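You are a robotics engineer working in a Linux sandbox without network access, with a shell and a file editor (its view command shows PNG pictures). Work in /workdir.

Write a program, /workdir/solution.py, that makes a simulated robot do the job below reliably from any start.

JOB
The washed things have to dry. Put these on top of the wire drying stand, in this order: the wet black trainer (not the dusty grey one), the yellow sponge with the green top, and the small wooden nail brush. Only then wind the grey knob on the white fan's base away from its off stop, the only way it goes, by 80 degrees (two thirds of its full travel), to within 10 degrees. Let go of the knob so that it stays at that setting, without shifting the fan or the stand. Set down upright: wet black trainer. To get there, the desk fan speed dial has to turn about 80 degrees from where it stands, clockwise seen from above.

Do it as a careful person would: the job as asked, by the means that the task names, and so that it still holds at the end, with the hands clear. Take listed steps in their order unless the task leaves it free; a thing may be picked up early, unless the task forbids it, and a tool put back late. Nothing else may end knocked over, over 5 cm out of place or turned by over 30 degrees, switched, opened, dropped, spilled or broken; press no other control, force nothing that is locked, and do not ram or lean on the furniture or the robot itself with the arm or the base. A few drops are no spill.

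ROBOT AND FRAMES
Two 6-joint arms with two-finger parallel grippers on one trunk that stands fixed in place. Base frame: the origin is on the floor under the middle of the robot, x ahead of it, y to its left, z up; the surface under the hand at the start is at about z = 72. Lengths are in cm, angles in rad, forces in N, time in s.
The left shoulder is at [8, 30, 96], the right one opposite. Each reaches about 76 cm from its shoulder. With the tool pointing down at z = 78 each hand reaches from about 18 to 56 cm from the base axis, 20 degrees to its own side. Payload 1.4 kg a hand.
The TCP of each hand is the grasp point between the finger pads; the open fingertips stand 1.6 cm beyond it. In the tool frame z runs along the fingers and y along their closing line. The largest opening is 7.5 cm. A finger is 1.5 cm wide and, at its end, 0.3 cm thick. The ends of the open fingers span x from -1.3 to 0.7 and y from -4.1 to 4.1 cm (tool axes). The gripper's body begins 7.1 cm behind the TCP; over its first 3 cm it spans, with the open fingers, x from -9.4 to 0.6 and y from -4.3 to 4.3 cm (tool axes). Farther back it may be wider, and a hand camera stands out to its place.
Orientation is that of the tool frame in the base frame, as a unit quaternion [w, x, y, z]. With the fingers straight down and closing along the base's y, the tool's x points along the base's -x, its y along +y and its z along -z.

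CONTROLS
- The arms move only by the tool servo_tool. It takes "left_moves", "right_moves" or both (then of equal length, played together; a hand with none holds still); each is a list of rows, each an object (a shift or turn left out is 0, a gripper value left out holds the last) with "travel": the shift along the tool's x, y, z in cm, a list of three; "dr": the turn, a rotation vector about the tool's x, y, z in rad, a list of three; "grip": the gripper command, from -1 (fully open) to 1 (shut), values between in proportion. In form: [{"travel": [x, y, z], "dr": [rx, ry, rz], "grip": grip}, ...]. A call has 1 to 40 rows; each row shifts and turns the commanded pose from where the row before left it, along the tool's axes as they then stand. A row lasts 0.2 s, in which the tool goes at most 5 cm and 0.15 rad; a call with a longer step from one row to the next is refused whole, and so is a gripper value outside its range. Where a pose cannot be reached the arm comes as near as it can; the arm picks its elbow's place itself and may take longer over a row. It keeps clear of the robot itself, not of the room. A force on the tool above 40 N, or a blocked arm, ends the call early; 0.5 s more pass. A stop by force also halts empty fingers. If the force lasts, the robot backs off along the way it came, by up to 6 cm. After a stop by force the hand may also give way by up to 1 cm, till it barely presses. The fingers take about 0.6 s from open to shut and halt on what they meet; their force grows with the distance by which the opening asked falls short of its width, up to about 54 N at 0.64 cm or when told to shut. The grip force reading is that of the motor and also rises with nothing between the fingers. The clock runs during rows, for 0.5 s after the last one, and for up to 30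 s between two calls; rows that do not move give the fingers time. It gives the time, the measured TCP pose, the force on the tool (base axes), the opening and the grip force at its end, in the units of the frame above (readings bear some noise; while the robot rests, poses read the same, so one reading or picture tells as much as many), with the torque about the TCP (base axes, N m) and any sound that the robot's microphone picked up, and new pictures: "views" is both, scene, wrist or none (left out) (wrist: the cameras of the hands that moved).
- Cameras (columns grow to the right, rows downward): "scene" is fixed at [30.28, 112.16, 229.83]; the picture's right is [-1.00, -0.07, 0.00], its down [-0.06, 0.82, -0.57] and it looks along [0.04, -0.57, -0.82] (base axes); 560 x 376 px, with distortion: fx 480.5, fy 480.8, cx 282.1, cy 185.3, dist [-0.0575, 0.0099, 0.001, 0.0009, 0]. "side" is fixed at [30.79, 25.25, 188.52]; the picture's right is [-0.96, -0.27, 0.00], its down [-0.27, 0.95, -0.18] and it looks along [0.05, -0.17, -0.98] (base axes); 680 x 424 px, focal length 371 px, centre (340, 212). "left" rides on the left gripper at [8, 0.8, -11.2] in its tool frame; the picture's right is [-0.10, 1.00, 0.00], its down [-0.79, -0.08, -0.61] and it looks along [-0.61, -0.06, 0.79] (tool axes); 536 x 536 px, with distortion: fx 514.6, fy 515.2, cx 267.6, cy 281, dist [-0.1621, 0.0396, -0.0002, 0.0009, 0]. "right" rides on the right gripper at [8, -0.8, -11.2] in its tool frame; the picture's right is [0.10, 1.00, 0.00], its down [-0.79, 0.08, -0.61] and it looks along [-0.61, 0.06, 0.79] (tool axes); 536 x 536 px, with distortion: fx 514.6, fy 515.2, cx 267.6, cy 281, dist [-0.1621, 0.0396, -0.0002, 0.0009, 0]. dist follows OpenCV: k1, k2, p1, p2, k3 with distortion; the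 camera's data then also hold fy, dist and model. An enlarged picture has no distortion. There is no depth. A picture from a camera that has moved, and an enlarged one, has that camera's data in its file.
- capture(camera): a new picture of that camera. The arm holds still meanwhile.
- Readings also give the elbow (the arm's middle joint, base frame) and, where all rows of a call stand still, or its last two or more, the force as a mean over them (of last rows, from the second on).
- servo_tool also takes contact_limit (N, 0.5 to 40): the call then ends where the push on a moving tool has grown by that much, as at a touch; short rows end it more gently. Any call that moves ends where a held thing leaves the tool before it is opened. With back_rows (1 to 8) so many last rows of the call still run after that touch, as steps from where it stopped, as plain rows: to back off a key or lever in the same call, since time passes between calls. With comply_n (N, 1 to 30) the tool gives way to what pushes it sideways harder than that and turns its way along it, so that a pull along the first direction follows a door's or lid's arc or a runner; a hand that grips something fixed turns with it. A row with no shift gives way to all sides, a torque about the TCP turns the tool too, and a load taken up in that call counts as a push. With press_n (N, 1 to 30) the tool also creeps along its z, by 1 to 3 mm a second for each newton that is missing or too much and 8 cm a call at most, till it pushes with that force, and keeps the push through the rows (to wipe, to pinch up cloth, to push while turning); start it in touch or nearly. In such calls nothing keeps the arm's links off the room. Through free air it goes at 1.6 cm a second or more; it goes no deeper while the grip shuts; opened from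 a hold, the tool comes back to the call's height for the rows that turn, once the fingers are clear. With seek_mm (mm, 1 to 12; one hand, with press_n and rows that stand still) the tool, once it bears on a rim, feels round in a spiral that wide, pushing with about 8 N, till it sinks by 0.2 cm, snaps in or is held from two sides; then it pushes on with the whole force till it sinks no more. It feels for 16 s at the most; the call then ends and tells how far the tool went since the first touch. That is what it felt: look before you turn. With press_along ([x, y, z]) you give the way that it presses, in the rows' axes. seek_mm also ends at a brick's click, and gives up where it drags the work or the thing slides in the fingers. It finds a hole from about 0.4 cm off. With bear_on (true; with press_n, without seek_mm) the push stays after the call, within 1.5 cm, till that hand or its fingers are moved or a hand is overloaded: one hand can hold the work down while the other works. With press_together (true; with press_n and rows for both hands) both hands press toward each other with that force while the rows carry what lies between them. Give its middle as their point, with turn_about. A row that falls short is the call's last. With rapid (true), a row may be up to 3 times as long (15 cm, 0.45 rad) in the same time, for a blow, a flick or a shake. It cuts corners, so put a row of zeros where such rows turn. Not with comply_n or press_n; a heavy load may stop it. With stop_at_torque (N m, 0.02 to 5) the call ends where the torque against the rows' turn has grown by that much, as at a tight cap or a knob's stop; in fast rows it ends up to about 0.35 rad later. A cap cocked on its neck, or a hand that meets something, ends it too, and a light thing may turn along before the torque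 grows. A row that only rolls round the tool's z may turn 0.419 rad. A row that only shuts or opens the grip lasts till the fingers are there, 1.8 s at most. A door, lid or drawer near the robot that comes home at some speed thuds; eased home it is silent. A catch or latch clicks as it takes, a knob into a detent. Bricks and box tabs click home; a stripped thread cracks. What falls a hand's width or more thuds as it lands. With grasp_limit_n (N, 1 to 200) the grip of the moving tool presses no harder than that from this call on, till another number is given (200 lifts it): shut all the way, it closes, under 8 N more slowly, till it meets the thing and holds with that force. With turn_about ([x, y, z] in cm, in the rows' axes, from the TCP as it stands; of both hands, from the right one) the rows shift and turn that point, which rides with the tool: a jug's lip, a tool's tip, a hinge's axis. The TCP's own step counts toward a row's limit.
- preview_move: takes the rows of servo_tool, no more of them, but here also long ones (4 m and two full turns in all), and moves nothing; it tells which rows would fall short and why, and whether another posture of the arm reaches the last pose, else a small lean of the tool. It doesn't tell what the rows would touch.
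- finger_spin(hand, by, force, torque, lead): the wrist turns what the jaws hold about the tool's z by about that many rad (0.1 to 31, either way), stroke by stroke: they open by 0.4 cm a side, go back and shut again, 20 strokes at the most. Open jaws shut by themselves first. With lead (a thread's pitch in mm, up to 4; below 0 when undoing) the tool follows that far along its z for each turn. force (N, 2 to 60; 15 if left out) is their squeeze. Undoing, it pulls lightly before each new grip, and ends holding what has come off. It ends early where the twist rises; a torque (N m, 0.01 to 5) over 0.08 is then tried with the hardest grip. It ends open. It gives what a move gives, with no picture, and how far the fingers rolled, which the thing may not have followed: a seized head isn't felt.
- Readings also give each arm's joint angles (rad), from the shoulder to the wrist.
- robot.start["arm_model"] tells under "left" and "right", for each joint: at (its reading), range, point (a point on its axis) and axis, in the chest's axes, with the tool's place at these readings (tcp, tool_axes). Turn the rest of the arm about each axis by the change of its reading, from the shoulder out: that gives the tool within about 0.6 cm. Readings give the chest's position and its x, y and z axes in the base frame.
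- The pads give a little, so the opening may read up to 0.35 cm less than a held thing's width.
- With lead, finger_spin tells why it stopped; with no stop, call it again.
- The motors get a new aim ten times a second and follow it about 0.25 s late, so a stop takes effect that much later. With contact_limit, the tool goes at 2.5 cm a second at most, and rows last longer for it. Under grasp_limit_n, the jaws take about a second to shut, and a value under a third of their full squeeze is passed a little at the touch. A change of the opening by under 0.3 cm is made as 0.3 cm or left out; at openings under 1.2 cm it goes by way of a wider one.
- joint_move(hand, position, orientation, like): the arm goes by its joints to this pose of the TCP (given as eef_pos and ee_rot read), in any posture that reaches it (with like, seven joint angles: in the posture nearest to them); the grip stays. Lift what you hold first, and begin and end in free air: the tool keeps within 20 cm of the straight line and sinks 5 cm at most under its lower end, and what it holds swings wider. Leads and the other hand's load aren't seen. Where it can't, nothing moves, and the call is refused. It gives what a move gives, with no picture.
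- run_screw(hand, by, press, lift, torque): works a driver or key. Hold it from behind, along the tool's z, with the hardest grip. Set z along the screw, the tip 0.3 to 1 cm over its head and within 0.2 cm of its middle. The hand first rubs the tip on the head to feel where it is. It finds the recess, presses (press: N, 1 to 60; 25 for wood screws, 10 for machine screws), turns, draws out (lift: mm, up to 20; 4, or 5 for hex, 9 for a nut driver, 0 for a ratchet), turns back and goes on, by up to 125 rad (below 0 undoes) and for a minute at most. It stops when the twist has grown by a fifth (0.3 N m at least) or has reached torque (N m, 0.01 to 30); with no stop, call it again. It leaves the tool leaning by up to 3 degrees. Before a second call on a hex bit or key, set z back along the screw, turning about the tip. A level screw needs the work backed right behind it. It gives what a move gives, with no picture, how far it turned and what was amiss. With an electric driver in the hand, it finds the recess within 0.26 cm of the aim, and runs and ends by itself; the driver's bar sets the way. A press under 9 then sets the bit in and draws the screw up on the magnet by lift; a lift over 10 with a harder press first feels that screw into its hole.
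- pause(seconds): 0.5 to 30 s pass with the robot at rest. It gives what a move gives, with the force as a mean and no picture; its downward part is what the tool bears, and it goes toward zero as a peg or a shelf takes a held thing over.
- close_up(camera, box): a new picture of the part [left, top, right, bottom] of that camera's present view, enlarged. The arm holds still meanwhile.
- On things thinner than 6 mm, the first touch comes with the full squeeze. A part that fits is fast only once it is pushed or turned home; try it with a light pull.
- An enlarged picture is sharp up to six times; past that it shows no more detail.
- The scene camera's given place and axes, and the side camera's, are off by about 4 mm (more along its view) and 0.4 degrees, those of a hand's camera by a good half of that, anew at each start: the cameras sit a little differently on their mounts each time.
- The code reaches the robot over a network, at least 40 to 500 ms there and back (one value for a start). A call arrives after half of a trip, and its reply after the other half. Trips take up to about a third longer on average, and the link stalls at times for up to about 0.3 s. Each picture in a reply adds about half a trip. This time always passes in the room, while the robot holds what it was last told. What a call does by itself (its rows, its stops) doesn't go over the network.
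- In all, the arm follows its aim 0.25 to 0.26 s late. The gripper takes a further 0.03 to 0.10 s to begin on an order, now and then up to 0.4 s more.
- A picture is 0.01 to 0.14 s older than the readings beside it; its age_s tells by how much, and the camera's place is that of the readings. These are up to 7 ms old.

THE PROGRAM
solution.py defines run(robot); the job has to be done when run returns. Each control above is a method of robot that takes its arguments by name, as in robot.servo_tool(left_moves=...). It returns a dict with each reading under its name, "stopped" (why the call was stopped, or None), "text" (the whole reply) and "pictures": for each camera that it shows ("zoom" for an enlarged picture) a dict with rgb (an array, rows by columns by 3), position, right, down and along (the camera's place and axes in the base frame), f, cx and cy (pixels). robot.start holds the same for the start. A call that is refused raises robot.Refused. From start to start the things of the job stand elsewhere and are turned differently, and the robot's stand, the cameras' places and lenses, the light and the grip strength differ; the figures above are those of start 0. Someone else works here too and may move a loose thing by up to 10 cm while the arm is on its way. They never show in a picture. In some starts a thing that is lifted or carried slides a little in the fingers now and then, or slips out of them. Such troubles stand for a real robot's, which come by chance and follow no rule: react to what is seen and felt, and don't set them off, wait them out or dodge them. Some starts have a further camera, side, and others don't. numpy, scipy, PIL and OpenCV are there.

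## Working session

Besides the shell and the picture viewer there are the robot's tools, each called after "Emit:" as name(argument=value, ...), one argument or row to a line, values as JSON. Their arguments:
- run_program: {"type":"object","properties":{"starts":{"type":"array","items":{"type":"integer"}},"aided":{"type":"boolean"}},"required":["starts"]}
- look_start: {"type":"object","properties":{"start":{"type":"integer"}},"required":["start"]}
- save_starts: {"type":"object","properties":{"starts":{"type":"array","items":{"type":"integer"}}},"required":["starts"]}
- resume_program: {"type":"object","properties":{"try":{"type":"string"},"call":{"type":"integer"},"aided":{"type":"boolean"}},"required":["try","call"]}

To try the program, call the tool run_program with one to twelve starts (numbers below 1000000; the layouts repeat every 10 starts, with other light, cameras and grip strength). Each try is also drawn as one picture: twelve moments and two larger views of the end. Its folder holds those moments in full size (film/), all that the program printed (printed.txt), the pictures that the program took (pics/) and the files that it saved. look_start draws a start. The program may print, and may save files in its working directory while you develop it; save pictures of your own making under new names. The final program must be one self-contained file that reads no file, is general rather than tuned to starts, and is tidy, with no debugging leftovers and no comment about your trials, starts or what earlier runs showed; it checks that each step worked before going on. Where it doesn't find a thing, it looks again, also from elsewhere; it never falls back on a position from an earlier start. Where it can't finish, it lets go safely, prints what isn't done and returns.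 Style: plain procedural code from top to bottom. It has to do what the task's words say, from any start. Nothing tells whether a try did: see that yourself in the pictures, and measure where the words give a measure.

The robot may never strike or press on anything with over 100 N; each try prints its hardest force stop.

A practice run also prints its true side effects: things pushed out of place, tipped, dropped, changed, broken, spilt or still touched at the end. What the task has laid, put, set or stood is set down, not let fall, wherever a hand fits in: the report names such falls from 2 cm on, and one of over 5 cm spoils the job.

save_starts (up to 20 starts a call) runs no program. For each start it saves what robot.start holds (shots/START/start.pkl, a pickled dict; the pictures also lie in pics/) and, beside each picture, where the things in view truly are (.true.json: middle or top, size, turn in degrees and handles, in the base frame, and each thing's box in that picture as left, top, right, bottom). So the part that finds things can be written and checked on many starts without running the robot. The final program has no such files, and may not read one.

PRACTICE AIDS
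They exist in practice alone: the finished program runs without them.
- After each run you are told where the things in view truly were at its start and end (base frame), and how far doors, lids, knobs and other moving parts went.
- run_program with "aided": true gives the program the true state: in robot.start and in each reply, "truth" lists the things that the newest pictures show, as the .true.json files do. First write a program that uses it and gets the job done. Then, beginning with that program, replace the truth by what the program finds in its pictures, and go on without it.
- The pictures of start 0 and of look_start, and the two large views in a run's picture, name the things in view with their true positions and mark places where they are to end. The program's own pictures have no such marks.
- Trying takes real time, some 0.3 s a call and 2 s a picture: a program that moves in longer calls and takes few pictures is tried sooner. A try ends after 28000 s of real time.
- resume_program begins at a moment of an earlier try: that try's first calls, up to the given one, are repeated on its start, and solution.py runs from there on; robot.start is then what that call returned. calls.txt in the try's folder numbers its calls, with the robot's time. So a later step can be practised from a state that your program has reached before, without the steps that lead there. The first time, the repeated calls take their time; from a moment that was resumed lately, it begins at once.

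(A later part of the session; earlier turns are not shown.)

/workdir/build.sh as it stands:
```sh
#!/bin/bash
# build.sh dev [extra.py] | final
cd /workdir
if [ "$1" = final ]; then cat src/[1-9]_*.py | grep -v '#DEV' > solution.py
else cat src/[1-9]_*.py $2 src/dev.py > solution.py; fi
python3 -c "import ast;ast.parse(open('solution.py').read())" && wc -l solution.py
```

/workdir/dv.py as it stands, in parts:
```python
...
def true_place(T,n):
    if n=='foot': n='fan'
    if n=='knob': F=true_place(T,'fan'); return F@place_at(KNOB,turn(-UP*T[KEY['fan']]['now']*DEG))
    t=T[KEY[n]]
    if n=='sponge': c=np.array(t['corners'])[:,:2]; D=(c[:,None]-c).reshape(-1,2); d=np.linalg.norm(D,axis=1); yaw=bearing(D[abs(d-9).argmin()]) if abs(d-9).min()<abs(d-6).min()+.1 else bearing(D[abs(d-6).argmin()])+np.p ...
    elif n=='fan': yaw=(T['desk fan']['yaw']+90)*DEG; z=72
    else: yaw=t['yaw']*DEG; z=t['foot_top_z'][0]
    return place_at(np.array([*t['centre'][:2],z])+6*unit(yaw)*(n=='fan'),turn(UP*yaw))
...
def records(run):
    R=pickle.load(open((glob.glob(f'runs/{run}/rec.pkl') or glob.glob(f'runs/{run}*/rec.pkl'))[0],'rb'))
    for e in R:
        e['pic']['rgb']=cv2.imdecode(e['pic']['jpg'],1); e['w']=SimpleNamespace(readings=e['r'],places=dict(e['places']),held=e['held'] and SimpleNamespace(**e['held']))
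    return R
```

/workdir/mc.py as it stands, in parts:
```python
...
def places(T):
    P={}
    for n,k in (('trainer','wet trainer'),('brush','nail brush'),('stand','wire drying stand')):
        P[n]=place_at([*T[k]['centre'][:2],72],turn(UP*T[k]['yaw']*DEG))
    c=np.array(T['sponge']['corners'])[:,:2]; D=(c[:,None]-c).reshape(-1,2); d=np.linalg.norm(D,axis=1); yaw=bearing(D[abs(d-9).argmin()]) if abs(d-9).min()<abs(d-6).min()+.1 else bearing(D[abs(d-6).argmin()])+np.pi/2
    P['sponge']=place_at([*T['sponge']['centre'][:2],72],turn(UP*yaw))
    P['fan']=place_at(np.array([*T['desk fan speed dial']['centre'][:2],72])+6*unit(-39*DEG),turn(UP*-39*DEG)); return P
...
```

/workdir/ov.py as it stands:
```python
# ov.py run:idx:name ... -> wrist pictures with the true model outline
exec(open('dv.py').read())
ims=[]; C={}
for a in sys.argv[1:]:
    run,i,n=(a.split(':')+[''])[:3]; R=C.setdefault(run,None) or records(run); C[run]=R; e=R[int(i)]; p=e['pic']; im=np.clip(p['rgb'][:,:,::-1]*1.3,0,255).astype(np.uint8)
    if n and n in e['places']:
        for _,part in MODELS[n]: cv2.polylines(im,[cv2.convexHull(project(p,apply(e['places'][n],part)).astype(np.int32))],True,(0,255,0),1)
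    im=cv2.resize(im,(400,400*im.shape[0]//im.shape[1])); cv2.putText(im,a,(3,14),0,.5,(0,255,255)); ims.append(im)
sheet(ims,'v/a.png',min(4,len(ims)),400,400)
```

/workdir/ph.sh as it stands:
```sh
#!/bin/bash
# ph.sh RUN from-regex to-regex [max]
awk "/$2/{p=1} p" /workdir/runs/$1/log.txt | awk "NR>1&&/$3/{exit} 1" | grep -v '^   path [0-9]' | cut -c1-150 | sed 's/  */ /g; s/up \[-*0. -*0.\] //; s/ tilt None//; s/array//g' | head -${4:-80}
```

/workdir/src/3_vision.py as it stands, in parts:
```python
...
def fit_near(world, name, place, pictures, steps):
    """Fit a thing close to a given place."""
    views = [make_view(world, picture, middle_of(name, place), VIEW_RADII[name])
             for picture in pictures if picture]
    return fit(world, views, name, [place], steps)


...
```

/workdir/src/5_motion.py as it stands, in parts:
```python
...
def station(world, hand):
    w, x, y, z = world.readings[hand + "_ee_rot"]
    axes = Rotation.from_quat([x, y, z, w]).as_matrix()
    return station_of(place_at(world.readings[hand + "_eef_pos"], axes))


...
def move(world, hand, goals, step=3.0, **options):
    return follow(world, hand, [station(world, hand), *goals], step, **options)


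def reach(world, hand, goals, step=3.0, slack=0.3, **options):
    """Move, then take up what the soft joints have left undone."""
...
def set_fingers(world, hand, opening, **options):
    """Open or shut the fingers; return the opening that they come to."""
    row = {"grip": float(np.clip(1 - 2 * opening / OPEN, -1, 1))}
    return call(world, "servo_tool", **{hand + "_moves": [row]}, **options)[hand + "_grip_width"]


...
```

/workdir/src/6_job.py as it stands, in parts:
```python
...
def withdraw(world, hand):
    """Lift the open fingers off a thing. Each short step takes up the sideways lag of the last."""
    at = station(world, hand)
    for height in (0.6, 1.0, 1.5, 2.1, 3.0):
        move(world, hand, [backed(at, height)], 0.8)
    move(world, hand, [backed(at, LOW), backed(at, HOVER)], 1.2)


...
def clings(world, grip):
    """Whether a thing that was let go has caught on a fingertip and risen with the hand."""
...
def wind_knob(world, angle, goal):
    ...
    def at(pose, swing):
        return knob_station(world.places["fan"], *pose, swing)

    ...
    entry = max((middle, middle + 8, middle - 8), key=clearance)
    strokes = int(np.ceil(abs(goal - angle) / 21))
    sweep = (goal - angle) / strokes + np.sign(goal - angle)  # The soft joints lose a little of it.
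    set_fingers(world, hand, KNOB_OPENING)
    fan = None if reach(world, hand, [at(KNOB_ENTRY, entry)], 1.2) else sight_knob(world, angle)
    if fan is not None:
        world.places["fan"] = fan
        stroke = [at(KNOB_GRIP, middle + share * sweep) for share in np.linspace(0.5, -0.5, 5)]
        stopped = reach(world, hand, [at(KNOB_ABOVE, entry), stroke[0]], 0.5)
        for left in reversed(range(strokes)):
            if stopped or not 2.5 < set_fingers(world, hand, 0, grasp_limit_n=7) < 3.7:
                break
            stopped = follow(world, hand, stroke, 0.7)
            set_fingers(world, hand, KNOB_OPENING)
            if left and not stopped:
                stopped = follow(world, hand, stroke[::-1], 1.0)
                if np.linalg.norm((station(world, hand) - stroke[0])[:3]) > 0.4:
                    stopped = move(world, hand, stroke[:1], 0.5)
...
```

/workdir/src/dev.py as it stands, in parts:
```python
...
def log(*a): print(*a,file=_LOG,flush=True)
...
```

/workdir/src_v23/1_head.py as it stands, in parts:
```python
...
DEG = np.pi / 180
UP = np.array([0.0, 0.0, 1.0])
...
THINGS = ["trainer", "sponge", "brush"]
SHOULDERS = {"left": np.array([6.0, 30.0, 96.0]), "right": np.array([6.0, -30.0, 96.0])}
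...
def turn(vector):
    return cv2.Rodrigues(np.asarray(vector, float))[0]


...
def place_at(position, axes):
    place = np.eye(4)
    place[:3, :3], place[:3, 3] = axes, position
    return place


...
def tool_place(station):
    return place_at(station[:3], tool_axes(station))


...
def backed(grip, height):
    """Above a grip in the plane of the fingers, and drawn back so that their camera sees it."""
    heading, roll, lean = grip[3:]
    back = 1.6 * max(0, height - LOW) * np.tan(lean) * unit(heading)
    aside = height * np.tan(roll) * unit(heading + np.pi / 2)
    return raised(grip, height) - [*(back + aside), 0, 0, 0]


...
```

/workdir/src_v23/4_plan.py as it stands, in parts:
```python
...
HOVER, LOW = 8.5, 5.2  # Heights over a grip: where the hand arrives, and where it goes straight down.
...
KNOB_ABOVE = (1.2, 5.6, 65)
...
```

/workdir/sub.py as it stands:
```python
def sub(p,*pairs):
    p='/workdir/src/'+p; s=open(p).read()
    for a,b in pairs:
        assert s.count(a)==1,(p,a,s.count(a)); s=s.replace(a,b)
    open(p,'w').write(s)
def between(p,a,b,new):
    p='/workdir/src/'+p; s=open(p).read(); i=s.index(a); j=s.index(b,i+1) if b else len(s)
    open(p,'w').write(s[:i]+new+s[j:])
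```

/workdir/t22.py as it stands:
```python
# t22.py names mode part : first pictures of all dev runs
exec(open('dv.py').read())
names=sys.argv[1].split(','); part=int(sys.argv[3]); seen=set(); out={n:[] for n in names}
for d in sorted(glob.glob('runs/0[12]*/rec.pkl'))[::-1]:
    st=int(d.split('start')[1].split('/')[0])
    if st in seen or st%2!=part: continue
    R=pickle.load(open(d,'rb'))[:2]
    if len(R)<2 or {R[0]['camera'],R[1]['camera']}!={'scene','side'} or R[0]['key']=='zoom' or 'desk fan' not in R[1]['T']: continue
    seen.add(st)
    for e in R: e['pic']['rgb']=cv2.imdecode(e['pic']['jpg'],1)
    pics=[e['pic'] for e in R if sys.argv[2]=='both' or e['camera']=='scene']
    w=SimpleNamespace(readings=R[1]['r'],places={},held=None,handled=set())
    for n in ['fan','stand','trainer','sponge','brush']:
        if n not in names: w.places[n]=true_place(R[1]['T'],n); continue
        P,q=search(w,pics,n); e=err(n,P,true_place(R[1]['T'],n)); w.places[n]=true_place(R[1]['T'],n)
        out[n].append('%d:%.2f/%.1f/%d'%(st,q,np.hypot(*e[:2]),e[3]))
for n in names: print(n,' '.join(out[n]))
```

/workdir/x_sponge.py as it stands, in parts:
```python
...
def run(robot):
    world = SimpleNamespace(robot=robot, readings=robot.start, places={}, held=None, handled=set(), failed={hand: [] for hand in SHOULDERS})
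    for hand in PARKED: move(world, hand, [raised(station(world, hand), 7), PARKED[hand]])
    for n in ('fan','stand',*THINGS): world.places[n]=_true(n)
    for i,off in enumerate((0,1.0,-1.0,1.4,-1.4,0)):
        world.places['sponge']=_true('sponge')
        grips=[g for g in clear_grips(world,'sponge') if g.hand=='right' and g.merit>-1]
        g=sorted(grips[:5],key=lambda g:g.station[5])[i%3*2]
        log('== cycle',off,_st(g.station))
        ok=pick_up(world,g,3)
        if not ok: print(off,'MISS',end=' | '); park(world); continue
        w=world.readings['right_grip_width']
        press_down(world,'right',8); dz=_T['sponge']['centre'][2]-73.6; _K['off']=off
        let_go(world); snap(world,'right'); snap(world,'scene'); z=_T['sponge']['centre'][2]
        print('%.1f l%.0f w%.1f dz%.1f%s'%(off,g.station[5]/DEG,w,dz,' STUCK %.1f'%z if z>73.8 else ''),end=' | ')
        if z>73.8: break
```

```bash
cd /workdir && for d in runs/027*; do echo $d; grep -E "cycle|clings|withdraw|centre|Error|STOP" $d/log.txt | sed 's/  */ /g' | cut -c1-70 | tr '\n' ';' | sed 's/== cycle/\n==/g'; echo; done
```

```text
runs/027_start94

== 0 29.0 -14.1 74.3 -75.8 0.0 7.0; centre off 0.39; withdraw 0.1:-0.32 0.9:-0.17 1.4:-0.19 2.1:0.09 3.1:-0.08; clings? q 0.93 rise 0.6;
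== 1.0 29.3 -13.9 74.3 -76.4 0.0 14.0; centre off 0.39; clings? q 0.89 rise 0.3;
== -1.0 29.9 -16.8 74.3 103.4 0.0 42.0; centre off 0.28; clings? q 0.72 rise 0.2;
== 1.4 29.9 -13.6 74.3 -74.6 0.0 0.0; centre off 0.42; clings? q 0.94 rise 0.7;
== -1.4 30.8 -14.8 74.7 103.6 -18.0 28.0; centre off 0.21; clings? q 0.92 rise 0.3;
== 0 31.0 -16.3 74.3 103.6 0.0 42.0; centre off 0.36; withdraw 0.0:0.08 0.7:0.15 1.3:0.30 2.0:-0.01 3.0:0.12; clings? q 0.76 rise 0.3;
runs/027_start97

== 0 44.2 -23.5 74.3 -8.3 0.0 7.0; centre off -0.48; withdraw -0.4:-0.02 -0.1:-0.24 1.4:0.04 2.2:0.08 2.8:-0.05; clings? q 0.92 rise 0.8;
== 1.0 45.0 -23.4 74.3 -8.3 0.0 21.0; centre off -0.61; clings? q 0.89 rise 0.6;
== -1.0 45.7 -23.2 74.3 -10.9 0.0 35.0; centre off -0.41; clings? q 0.79 rise 0.8;
== 1.4 46.6 -23.5 74.3 -7.7 0.0 7.0; centre off -0.45; clings? q 0.90 rise 0.7;
== -1.4 47.1 -23.0 74.3 -10.9 0.0 21.0; centre off -0.46; clings? q 0.86 rise 0.7;
== 0 47.2 -22.9 74.3 -8.9 0.0 35.0; centre off -0.36; withdraw -0.1:-0.14 0.1:-0.29 1.4:0.05 2.0:0.01 3.0:0.08; clings? q 0.79 rise 0.5;
runs/027_start98

== 0 30.0 -29.0 74.3 41.4 0.0 0.0; centre off -0.16; withdraw 0.1:0.17 1.0:0.16 1.5:0.04 2.1:0.04 2.9:0.01; clings? q 0.86 rise 0.3;
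== 1.0 30.2 -28.9 74.3 40.9 0.0 21.0; centre off -0.30; clings? q 0.85 rise 0.0;
== -1.0 30.2 -28.4 74.3 38.2 0.0 21.0; centre off -0.23; clings? q 0.85 rise 0.3;
== 1.4 30.1 -28.2 74.3 36.4 0.0 0.0; centre off -0.14; clings? q 0.84 rise 0.4;
== -1.4 30.3 -27.2 74.3 34.0 0.0 14.0; centre off -0.22; clings? q 0.84 rise 0.2;
== 0 30.3 -26.9 74.3 33.7 0.0 21.0; centre off -0.20; withdraw 0.2:0.08 1.0:0.08 1.4:0.08 2.1:-0.06 2.9:-0.02; clings? q 0.85 rise 0.1;
```

```bash
cd /workdir && tail -5 runs/026_start94/calls.txt | cut -c1-120; grep -n "" runs/024_start98/calls.txt | awk -F'[ :]+' '$0~/16[5-9]\.[0-9]/' | cut -c1-110; cat > x_cling.py <<'E'

def run(robot):
    world = SimpleNamespace(robot=robot, readings=robot.start, places={}, held=None, handled=set(), failed={hand: [] for hand in SHOULDERS})
    now=station(world,'right')
    if now[2]<88: at=np.array([28.4,-12.5,75.4,-73.2*DEG,0,7.1*DEG]); P=place_at([28.2,-12.9,73.1],turn(UP*-74*DEG))
    else: at=np.array([42.2,-2.1,87.5,-23*DEG,0,14.6*DEG]); P=place_at([42.2,-2.1,85.2],turn(UP*-23*DEG))
    held=SimpleNamespace(name='sponge',hand='right',in_hand=np.linalg.inv(tool_place(at))@P,width=6,opening=7.5); hand='right'
    world.places['sponge']=P
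    for _ in range(4):
        c=clings(world,held); print('clings',c,_T['sponge']['centre'])
        if not c: break
        move(world, hand, [backed(at, LOW), at], 0.8)
        set_fingers(world, hand, 0); set_fingers(world, hand, 7.5); withdraw(world,hand)
E
./build.sh dev x_cling.py
```

```text
33 49.8 s servo_tool
34 51.0 s servo_tool
35 53.3 s servo_tool
36 53.5 s capture
37 53.9 s capture
55:55 166.0 s servo_tool
56:56 168.6 s servo_tool
57:57 169.0 s capture
1402 solution.py
```

Emit:
resume_program(
  try="026_start94",
  call=35,
  aided=true,
)

```text
start 94: the program ran to its end; ended at 83 s after 21 calls; force stops 0; side effects: none; picture: runs/028_start94/film.png
truly, at the start (base frame, cm): wet trainer middle [32.7, 36.1, 77.5], turned 26.0 degrees; wire drying stand top [53.4, -0.4, 84.8], turned 166.0 degrees; sponge middle [29.0, -14.1, 73.6]; nail brush middle [27.9, 9.2, 73.7], turned -127.0 degrees; desk fan speed dial middle [56.3, -33.2, 76.7], turned to 0.0 degrees (shut 0.0, open 120.0); desk fan vanes middle [58.5, -35.0, 98.5], turned to -0.6 degrees (shut 0.0, open 180.0); desk fan middle [61.7, -37.6, 91.9], turned -129.0 degrees; wire drying stand middle [53.4, -0.4, 78.4], turned 166.0 degrees; desk fan cord middle [76.3, -47.8, 73.2]
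truly, at the end (base frame, cm): wet trainer middle [32.7, 36.1, 77.5], turned 26.0 degrees; wire drying stand top [53.4, -0.4, 84.8], turned 166.0 degrees; sponge middle [31.8, -12.5, 73.6]; nail brush middle [27.9, 9.2, 73.7], turned -127.0 degrees; desk fan speed dial middle [56.3, -33.2, 76.7], turned to 0.0 degrees (shut 0.0, open 120.0); wire drying stand middle [53.4, -0.4, 78.4], turned 166.0 degrees; desk fan vanes middle [58.5, -35.0, 98.5], turned to -0.6 degrees (shut 0.0, open 180.0); desk fan middle [61.7, -37.6, 91.9], turned -129.0 degrees
truly, parts that move: desk fan speed dial turns from 0 (shut) to 120 (open) degrees: 0 at the start, 0 to 0 on the way, 0 at the end; desk fan vanes turns from 0 (shut) to 180 (open) degrees: -0.6 at the start, -0.6 to -0.6 on the way, -0.6 at the end
clings True [29.6, -13.3, 79.1]
clings True [30.8, -12.7, 80.2]
clings False [31.8, -12.5, 73.6]
```

Emit:
resume_program(
  try="024_start98",
  call=56,
  aided=true,
)

```text
start 98: the program ran to its end; ended at 188 s after 11 calls; force stops 0; side effects: none; picture: runs/029_start98/film.png
truly, at the start (base frame, cm): wet trainer middle [36.9, 36.9, 77.5], turned 47.0 degrees; wire drying stand top [49.9, 3.6, 84.8], turned 176.0 degrees; sponge middle [30.0, -29.0, 73.6]; nail brush middle [24.9, 5.3, 73.7], turned 91.0 degrees; desk fan speed dial middle [56.3, -28.2, 76.7], turned to 0.0 degrees (shut 0.0, open 120.0); wire drying stand middle [49.9, 3.6, 78.4], turned 176.0 degrees; desk fan vanes middle [58.5, -30.0, 98.5], turned to -0.6 degrees (shut 0.0, open 180.0); desk fan middle [61.7, -32.6, 91.9], turned -129.0 degrees
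truly, at the end (base frame, cm): wet trainer middle [51.7, 9.6, 90.3], turned -15.0 degrees; wire drying stand top [49.9, 3.6, 84.8], turned 177.0 degrees; sponge middle [43.3, -1.3, 86.4]; nail brush middle [24.9, 5.3, 73.7], turned 91.0 degrees; desk fan speed dial middle [56.3, -28.2, 76.7], turned to 0.0 degrees (shut 0.0, open 120.0); wire drying stand middle [49.9, 3.6, 78.4], turned 177.0 degrees; desk fan vanes middle [58.5, -30.0, 98.5], turned to -0.6 degrees (shut 0.0, open 180.0); desk fan middle [61.7, -32.6, 91.9], turned -129.0 degrees
truly, parts that move: desk fan speed dial turns from 0 (shut) to 120 (open) degrees: 0 at the start, 0 to 0 on the way, 0 at the end; desk fan vanes turns from 0 (shut) to 180 (open) degrees: -0.6 at the start, -0.6 to -0.6 on the way, -0.6 at the end
clings True [41.8, -0.6, 90.6]
clings False [43.3, -1.3, 86.4]
```

```bash
cd /workdir && for d in runs/028* runs/029*; do echo $d; cut -c1-110 $d/log.txt | sed 's/  */ /g' | head -24; done
```

```text
runs/028_start94
 truth sponge [29.6, -13.3, 79.1] 
 clings? q 0.90 rise 5.1
 truth sponge [30.2, -13.2, 73.7] 
 56.8 r n11 29.1 -11.9 76.2 -73.5 1.8 6.5 w 7.5 F [-2 0 4] 
 truth sponge [29.7, -13.4, 73.6] 
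 58.9 r n1 grip 1.00 28.9 -12.0 76.0 -73.5 1.6 6.5 w 5.27 F [-3 1 1] 
 60.0 r n1 grip -1.00 29.0 -12.0 76.0 -73.5 1.7 6.6 w 7.46 F [0 1 0] 
 61.0 r n1 28.6 -12.2 76.0 -73.5 0.8 6.8 w 7.46 F [ 2 2 -4] 
 truth sponge [29.9, -13.3, 73.7] 
 62.1 r n2 28.7 -12.2 77.0 -73.6 1.2 6.7 w 7.46 F [-1 0 -2] 
 truth sponge [30.3, -13.1, 74.0] 
 63.1 r n1 29.1 -12.0 77.5 -73.5 1.7 6.6 w 7.46 F [ 3 4 -4] 
 truth sponge [30.6, -13.0, 74.3] 
 64.0 r n1 29.1 -11.9 78.2 -73.5 2.2 6.4 w 7.46 F [ 2 2 -3] 
 truth sponge [30.4, -13.3, 74.6] 
 64.9 r n1 28.6 -12.2 78.7 -73.4 0.9 6.9 w 7.46 F [ 0 -1 -2] 
 truth sponge [30.6, -12.6, 80.3] 
 66.9 r n6 28.6 -11.6 84.6 -73.3 1.9 6.8 w 7.46 F [ 3 1 -2] 
 truth sponge [30.8, -12.7, 80.2] 
 clings? q 0.92 rise 6.3
 truth sponge [31.9, -12.4, 73.7] 
 70.9 r n13 29.0 -11.8 76.3 -73.5 1.7 6.7 w 7.46 F [-1 -1 5] 
 truth sponge [31.7, -12.4, 73.6] 
 74.5 r n1 grip 1.00 29.8 -11.5 76.2 -73.9 3.7 6.6 w 3.22 F [-2 -3 4] 
runs/029_start98
 clings? q 0.88 rise 4.1
 truth sponge [43.3, -0.8, 86.4] 
 172.7 r n10 42.4 -1.7 88.8 -23.1 1.4 15.6 w 7.48 F [2 4 2] 
 truth sponge [43.3, -1.3, 86.5] 
 177.1 r n1 grip 1.00 42.6 -1.7 89.0 -23.0 1.6 15.8 w 2.81 F [6 6 4] 
 truth sponge [43.3, -1.3, 86.4] 
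 178.7 r n1 grip -1.00 42.5 -1.7 88.9 -23.0 1.4 15.7 w 7.5 F [1 0 1] 
 179.9 r n1 42.3 -1.9 88.9 -22.9 0.9 15.4 w 7.5 F [-4 -2 -2] 
 181.3 r n2 42.5 -1.7 89.8 -23.0 1.3 15.3 w 7.5 F [-1 0 -1] 
 182.5 r n1 42.6 -1.6 90.5 -23.0 1.3 15.6 w 7.5 F [-4 -2 -2] 
 183.7 r n1 42.4 -1.8 90.6 -22.9 0.9 15.3 w 7.5 F [-2 -1 -2] 
 185.1 r n2 42.7 -1.6 92.0 -23.2 1.5 15.9 w 7.5 F [ 2 2 -1] 
 187.3 r n6 41.0 -1.4 97.3 -23.0 1.7 15.6 w 7.5 F [ 4 3 -1] 
 clings? q 0.93 rise 0.3
cpu 0.909749914
```

```bash
cd /workdir && sed -i 's/move(world, hand, \[backed(at, LOW), at\], 0.8)/reach(world, hand, [backed(at, LOW), at], 0.8)/' x_cling.py src/6_job.py && sed -i 's/set_fingers(world, hand, 0); set_f/set_fingers(world, hand, 0, grasp_limit_n=6); set_f/' x_cling.py && ./build.sh dev x_cling.py
```

```text
1402 solution.py
```

Emit:
resume_program(
  try="026_start94",
  call=35,
  aided=true,
)

```text
start 94: the program ran to its end; ended at 70 s after 13 calls; force stops 0; side effects: none; picture: runs/030_start94/film.png
truly, at the start (base frame, cm): wet trainer middle [32.7, 36.1, 77.5], turned 26.0 degrees; wire drying stand top [53.4, -0.4, 84.8], turned 166.0 degrees; sponge middle [29.0, -14.1, 73.6]; nail brush middle [27.9, 9.2, 73.7], turned -127.0 degrees; desk fan speed dial middle [56.3, -33.2, 76.7], turned to 0.0 degrees (shut 0.0, open 120.0); desk fan vanes middle [58.5, -35.0, 98.5], turned to -0.6 degrees (shut 0.0, open 180.0); desk fan middle [61.7, -37.6, 91.9], turned -129.0 degrees; wire drying stand middle [53.4, -0.4, 78.4], turned 166.0 degrees; desk fan cord middle [76.3, -47.8, 73.2]
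truly, at the end (base frame, cm): wet trainer middle [32.7, 36.1, 77.5], turned 26.0 degrees; wire drying stand top [53.4, -0.4, 84.8], turned 166.0 degrees; sponge middle [28.8, -13.8, 73.6]; nail brush middle [27.9, 9.2, 73.7], turned -127.0 degrees; desk fan speed dial middle [56.3, -33.2, 76.7], turned to 0.0 degrees (shut 0.0, open 120.0); wire drying stand middle [53.4, -0.4, 78.4], turned 166.0 degrees; desk fan vanes middle [58.5, -35.0, 98.5], turned to -0.6 degrees (shut 0.0, open 180.0); desk fan middle [61.7, -37.6, 91.9], turned -129.0 degrees
truly, parts that move: desk fan speed dial turns from 0 (shut) to 120 (open) degrees: 0 at the start, 0 to 0 on the way, 0 at the end; desk fan vanes turns from 0 (shut) to 180 (open) degrees: -0.6 at the start, -0.6 to -0.6 on the way, -0.6 at the end
clings True [29.6, -13.3, 79.1]
clings False [28.8, -13.8, 73.6]
```

```bash
cd /workdir && cut -c1-110 runs/030*/log.txt | sed 's/  */ /g' | head -12; ./ph.sh 024_start93 'READ' 'zzz' | grep -E "READ|truth|sight|STOP|grip 1" | cut -c1-90 | tr '\n' ';'; echo; echo; ./ph.sh 024_start94 'READ' 'zzz' | grep -E "READ|sight|STOP|fit" | cut -c1-110 | head -12; grep -B3 -A2 STOP runs/024_start90/log.txt | cut -c1-200 | sed 's/  */ /g'
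```

```text
 truth sponge [29.6, -13.3, 79.1] 
 clings? q 0.90 rise 5.0
 truth sponge [30.2, -13.2, 73.8] 
 56.9 r n11 29.1 -11.9 76.1 -73.6 1.9 6.5 w 7.5 F [-1 1 3] 
 truth sponge [29.8, -13.4, 73.6] 
 58.1 r n2 28.6 -12.3 75.5 -73.3 0.7 6.9 w 7.5 F [-1 1 2] 
 truth sponge [29.5, -13.5, 73.6] 
 59.0 r n1 28.3 -12.5 75.4 -73.0 0.0 7.0 w 7.5 F [-2 0 2] 
 truth sponge [29.0, -13.7, 73.6] 
 61.2 r n1 grip 1.00 28.3 -12.5 75.4 -73.0 0.0 7.0 w 5.34 F [0 2 2] 
 62.3 r n1 grip -1.00 28.3 -12.5 75.4 -73.0 0.0 7.0 w 7.5 F [0 1 1] 
 truth sponge [28.8, -13.8, 73.6] 
 READ 0.8 true 0.0; sight [-0.29 -0.6 -0.18] dark 0.46; 226.6 r n1 grip 1.00 60.5 -27.9 77.3 -25.0 -0.7 67.4 w 3.12 F [-2 1 2] ; truth desk fan speed dial [61.3, -28.2, 76.7] 19.1; truth desk fan speed dial [61.3, -28.2, 76.7] 18.5; 238.0 r n1 grip 1.00 60.3 -27.8 77.0 -24.6 -0.9 66.9 w 3.12 F [2 0 0] ; truth desk fan speed dial [61.3, -28.2, 76.7] 38.1; truth desk fan speed dial [61.3, -28.2, 76.7] 37.4; 249.5 r n1 grip 1.00 60.3 -27.8 77.2 -24.6 -0.6 67.0 w 3.15 F [2 2 0] ; truth desk fan speed dial [61.3, -28.2, 76.7] 57.5; truth desk fan speed dial [61.3, -28.2, 76.7] 60.2; truth desk fan speed dial [61.3, -28.2, 76.7] 59.4; 261.1 r n1 grip 1.00 60.4 -27.9 77.3 -24.5 -0.7 67.0 w 3.15 F [3 1 0] ; truth desk fan speed dial [61.3, -28.2, 76.7] 78.5; READ 75.2 true 78.5; sight [ 0.45 -0.3 -0.69] dark 0.40; 304.0 r n1 grip 1.00 60.8 -27.7 77.4 -34.1 -0.9 67.1 w 3.12 F [-1 1 2] ; truth desk fan speed dial [61.3, -28.2, 76.7] 84.6; READ 80.8 true 84.6;

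 READ -0.8 true 0.0
 fit foot #37 q 0.48 up [-2. 2.] moved 1.1 err [-0. 0.1 1.1 2.2]
 fit profile #39 q 0.31 up [-2. 2.] moved 0.2 err [-0.3 0. 0.8 3. ]
 fit fingers #39 q 0.27 up [ 42. -32.] moved 0.7 
 sight [0.4 0.3 0.05] dark 0.57
 273.8 r n1 56.1 -32.9 77.7 -25.0 -0.6 67.1 w 5.28 F [1 2 0] STOP stopped in row 1 (right hand): the force on 
 fit foot #40 q 0.72 up [-3. 1.] moved 1.0 err [0.3 0.9 1.1 3.4]
 fit knob #42 q 0.90 up [-3. -1.] moved 2.5 err [-0.3 0.9 1.1 6.7]
 READ -3.2 true 0.0
 fit foot #43 q 0.48 up [-2. 1.] moved 1.0 err [-0. 0. 1.1 3.1]
 fit profile #45 q 0.39 up [-2. 1.] moved 0.6 err [-0.7 0.1 0.8 6.4]
 fit fingers #45 q 0.30 up [ 43. -31.] moved 0.4 
 170.1 l n1 31.4 12.5 76.7 -121.0 14.7 20.9 w 6.16 F [-2 0 1] 
 171.3 l n2 31.8 12.3 75.5 -121.2 15.3 20.8 w 6.16 F [-4 1 3] 
 172.6 l n2 32.0 12.2 74.4 -120.9 15.1 20.9 w 6.16 F [-7 2 10] 
 173.9 l n1 31.9 12.2 74.4 -120.3 14.0 21.3 w 6.16 F [0 0 0] STOP stopped in row 1 (left hand): the force on the tool changed by as much as w 
 fit brush #20 q 0.82 up [0. 0.] moved 0.2 err [-0.1 -1.1 -0.5 -3.9] tilt 0
 truth nail brush [31.8, 11.8, 73.7] 63.0 0 
```

```bash
cd /workdir && ./ph.sh 024_start94 'READ' 'READ' | cut -c1-230; grep STOP runs/024_start94/log.txt; python3 ov.py 024_start94:37:fan 024_start94:38:fan 024_start94:39:fan 024_start94:45:fan
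```

```text
 READ -0.8 true 0.0
 255.4 r n9 51.5 -29.4 81.3 -36.5 0.9 47.4 w 7.48 F [-6 1 2] 
 fit foot #37 q 0.48 up [-2. 2.] moved 1.1 err [-0. 0.1 1.1 2.2]
 258.6 r n1 grip -0.44 51.6 -29.4 81.3 -36.6 1.1 47.4 w 5.58 F [-3 1 2] 
 260.8 r n7 53.7 -31.0 79.3 -37.0 0.2 66.2 w 5.58 F [1 1 2] 
 261.7 r n1 52.8 -31.0 78.9 -36.7 -0.5 66.4 w 5.58 F [1 0 2] 
 262.7 r n1 52.7 -31.1 78.8 -36.8 -0.8 66.0 w 5.58 F [-2 -1 -2] 
 fit profile #39 q 0.31 up [-2. 2.] moved 0.2 err [-0.3 0. 0.8 3. ]
 fit fingers #39 q 0.27 up [ 42. -32.] moved 0.7 
 sight [0.4 0.3 0.05] dark 0.57
 271.3 r n17 56.1 -32.4 78.9 -27.7 -0.3 68.6 w 5.28 F [-4 4 4] 
 truth desk fan speed dial [56.4, -33.2, 77.0] 0.0
 272.5 r n2 56.4 -32.6 78.8 -25.9 -0.5 69.1 w 5.27 F [-6 7 2] 
 truth desk fan speed dial [56.3, -33.2, 76.7] 0.0
 273.8 r n1 56.1 -32.9 77.7 -25.0 -0.6 67.1 w 5.28 F [1 2 0] STOP stopped in row 1 (right hand): the force on the tool passed its limit at 40 
 274.7 r n1 grip -0.44 56.1 -32.9 77.7 -25.0 -0.6 67.1 w 5.28 F [0 0 0] 
 277.8 r n11 53.4 -30.9 78.8 -36.6 -0.5 66.0 w 5.28 F [ 2 -2 -5] 
 279.9 r n7 51.9 -30.0 80.7 -36.8 -0.9 47.1 w 5.28 F [-5 -1 -3] 
 281.1 r n1 grip -1.00 52.0 -30.1 80.7 -36.8 -0.7 46.9 w 7.48 F [ 1 1 -2] 
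 284.0 r n8 48.5 -27.0 85.8 -37.1 0.9 23.2 w 7.48 F [-8 -2 0] 
 285.0 r n1 48.3 -26.8 85.0 -36.7 0.0 22.5 w 7.48 F [-1 -1 1] 
 fit foot #40 q 0.72 up [-3. 1.] moved 1.0 err [0.3 0.9 1.1 3.4]
 fit knob #42 q 0.90 up [-3. -1.] moved 2.5 err [-0.3 0.9 1.1 6.7]
 273.8 r n1  56.1 -32.9 77.7 -25.0 -0.6 67.1 w 5.28 F [1 2 0] STOP stopped in row 1 (right hand): the force on the tool passed its limit at 40 
```

View /workdir/v/a.png

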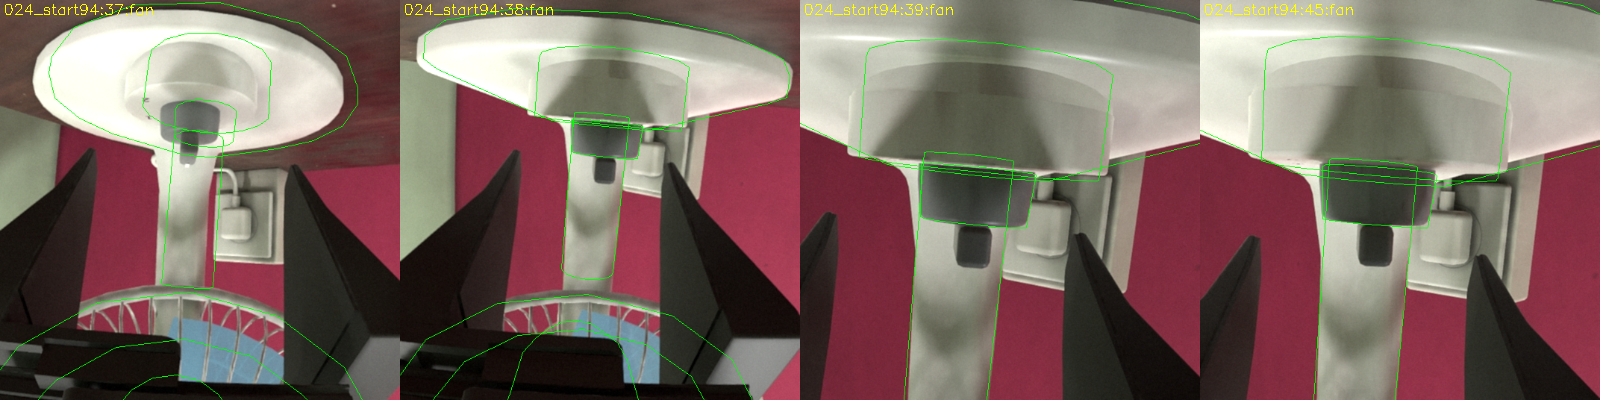

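```bash
cd /workdir && python3 - <<'E'
from sub import *
sub('6_job.py',('''        stopped = reach(world, hand, [at(KNOB_ABOVE, entry), stroke[0]], 0.5)
''','''        stopped = reach(world, hand, [at(KNOB_ABOVE, entry)], 0.5) or reach(world, hand, stroke[:1], 0.5)
'''))
E
cat > t26.py <<'E'
# quality of phantoms on the empty stand vs the real things
exec(open('dv.py').read())
import re
out={n:[] for n in THINGS}; real={n:[] for n in THINGS}
for d in sorted(glob.glob('runs/02[345]*/log.txt'))[int(sys.argv[1])::2]:
    R=records(d.split('/')[1]); fin=R[-1]['w'].places
    for n in THINGS:
        if n in fin and fin[n][2,3]>80:
            w=R[1]['w']; w.places={k:true_place(R[1]['T'],k) for k in ('fan','stand')}
            out[n].append(fit_near(w,n,fin[n],[R[0]['pic'],R[1]['pic']],(1.5,1.5,0,0,0,.15))[1])
for n in THINGS: print(n,np.sort(out[n])[::-1][:6].round(2))
E
export OMP_NUM_THREADS=1 OPENBLAS_NUM_THREADS=1; (python3 t26.py 0 > o1.txt & python3 t26.py 1 > o2.txt; wait); sort o1.txt o2.txt; (python3 t25.py eval 0 > o1.txt & python3 t25.py eval 1 > o2.txt; wait); sort o1.txt o2.txt | grep -v last;  (python3 t22.py brush both 0 > o1.txt & python3 t22.py brush both 1 > o2.txt; wait); cat o1.txt o2.txt | tr ' ' '\n' | awk -F'[:/]' '$2<0.6||$3>1' | tr '\n' ' '; echo; (python3 t22.py brush scene 0 > o1.txt & python3 t22.py brush scene 1 > o2.txt; wait); cat o1.txt o2.txt | tr ' ' '\n' | awk -F'[:/]' '$2<0.5||$3>1.5' | tr '\n' ' '
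```

```text
brush [0.07 0.07 0.07 0.06 0.05 0.05]
brush [0.21 0.18 0.1  0.07 0.06 0.06]
sponge [-0.   -0.01 -0.02 -0.03 -0.03 -0.03]
sponge [-0.01 -0.01 -0.01 -0.01 -0.02 -0.04]
trainer [ 0.04  0.02  0.01 -0.   -0.   -0.  ]
trainer [ 0.09  0.06  0.05 -0.   -0.01 -0.01]
hover 12 median 0.86 025/96:24 0.68(0.32,m1.6) 020/69:15 0.77(0.84,m2.8) 023/83:22 0.81(0.89,m0.6) 023/84:24 0.84(0.91,m2.0) 021/61:21 0.85(0.92,m2.5)
hover 40 median 0.84 020/60:11 0.66(0.69,m3.3) 022/75:17 0.66(0.72,m1.6) 025/96:21 0.67(0.24,m1.7) 024/83:18 0.71(0.78,m0.6) 023/88:18 0.72(0.79,m1.3)
low 10 median 0.85 021/61:25 0.71(0.83,m3.4) 023/84:25 0.73(0.81,m0.4) 021/61:22 0.76(0.82,m1.2) 025/98:27 0.83(0.90,m0.5) 023/83:23 0.84(0.91,m0.2)
low 36 median 0.82 023/88:19 0.45(0.52,m0.3) 021/61:28 0.52(0.86,m2.2) 022/75:18 0.63(0.68,m0.2) 024/83:19 0.72(0.79,m0.2) 020/62:12 0.72(0.72,m0.2)
stand 32 median 0.69 024/92:22 0.34(0.40,m0.8) 024/86:28 0.37(0.42,m0.3) 021/61:33 0.38(0.43,m3.3) 024/97:24 0.38(0.44,m1.6) 020/65:16 0.47(0.52,m1.3)
stand 6 median 0.57 023/83:27 0.32(0.39,m0.4) 023/82:27 0.50(0.56,m0.7) 025/98:44 0.55(0.59,m1.4) 020/69:19 0.60(0.64,m0.7) 023/84:29 0.69(0.76,m1.0)
brush 94:0.55/0.4/0 92:0.53/0.3/-1 86:0.55/1.0/0 82:0.51/0.4/0 58:0.49/0.8/0 52:0.51/0.3/-1 48:0.67/1.1/0 46:0.50/0.7/0 12:0.56/0.3/0 2:0.54/0.3/1 brush 95:0.57/0.6/0 93:0.51/0.2/-2 83:0.51/0.2/1 53:0.59/0.5/0 13:0.57/0.2/0 5:0.56/0.6/0 
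brush 98:0.00/2.8/89 80:0.09/42.3/-66 92:0.36/1.2/5 90:0.48/1.5/14 86:0.34/0.6/7 88:0.37/0.8/0 84:0.36/1.3/-2 58:0.32/0.7/-6 52:0.45/1.1/0 50:0.64/2.1/2 48:0.00/0.4/-1 46:0.00/0.5/1 8:0.00/18.0/-79 16:0.51/3.0/1 12:0.43/1.1/3 6:0.43/0.7/0 2:0.38/2.2/1 brush 95:0.46/0.7/-4 93:0.44/2.4/-1 83:0.40/1.6/0 71:0.00/2.1/44 59:0.40/1.3/0 53:0.46/0.3/-5 47:0.48/1.1/0 55:0.44/0.4/1 51:0.00/0.9/2 9:0.00/3.6/73 13:0.45/0.2/0 11:0.00/1.8/61 1:0.00/1.7/1 
```

```bash
cd /workdir && grep -n "wood" src/3_vision.py && cat build.sh && wc -l src/*.py
```

```text
3:COLOURS = ["table", "white", "charcoal", "black", "yellow", "green", "bristle", "wood", "wires",
5:KEY_COLOURS = {"trainer": ["charcoal"], "sponge": ["green", "yellow"], "brush": ["wood"],
115:    wood = every(above(light, 0.15, 0.2), above(-blue, 0.13, 0.08),
117:    wood = np.maximum(wood, 0.7 * above(rgb[..., 1], 243, 6))  # Close by, it may be overexposed.
118:    wood = np.minimum(wood, 0.25 + hull_of(view.valid & (table > 0.5)))  # The room has wood, too.
139:        "wood": wood,
#!/bin/bash
# build.sh dev [extra.py] | final
cd /workdir
if [ "$1" = final ]; then cat src/[1-9]_*.py | grep -v '#DEV' > solution.py
else cat src/[1-9]_*.py $2 src/dev.py > solution.py; fi
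python3 -c "import ast;ast.parse(open('solution.py').read())" && wc -l solution.py
  118 src/1_head.py
  141 src/2_shapes.py
  309 src/3_vision.py
  266 src/4_plan.py
  175 src/5_motion.py
  311 src/6_job.py
   69 src/dev.py
 1389 total
```

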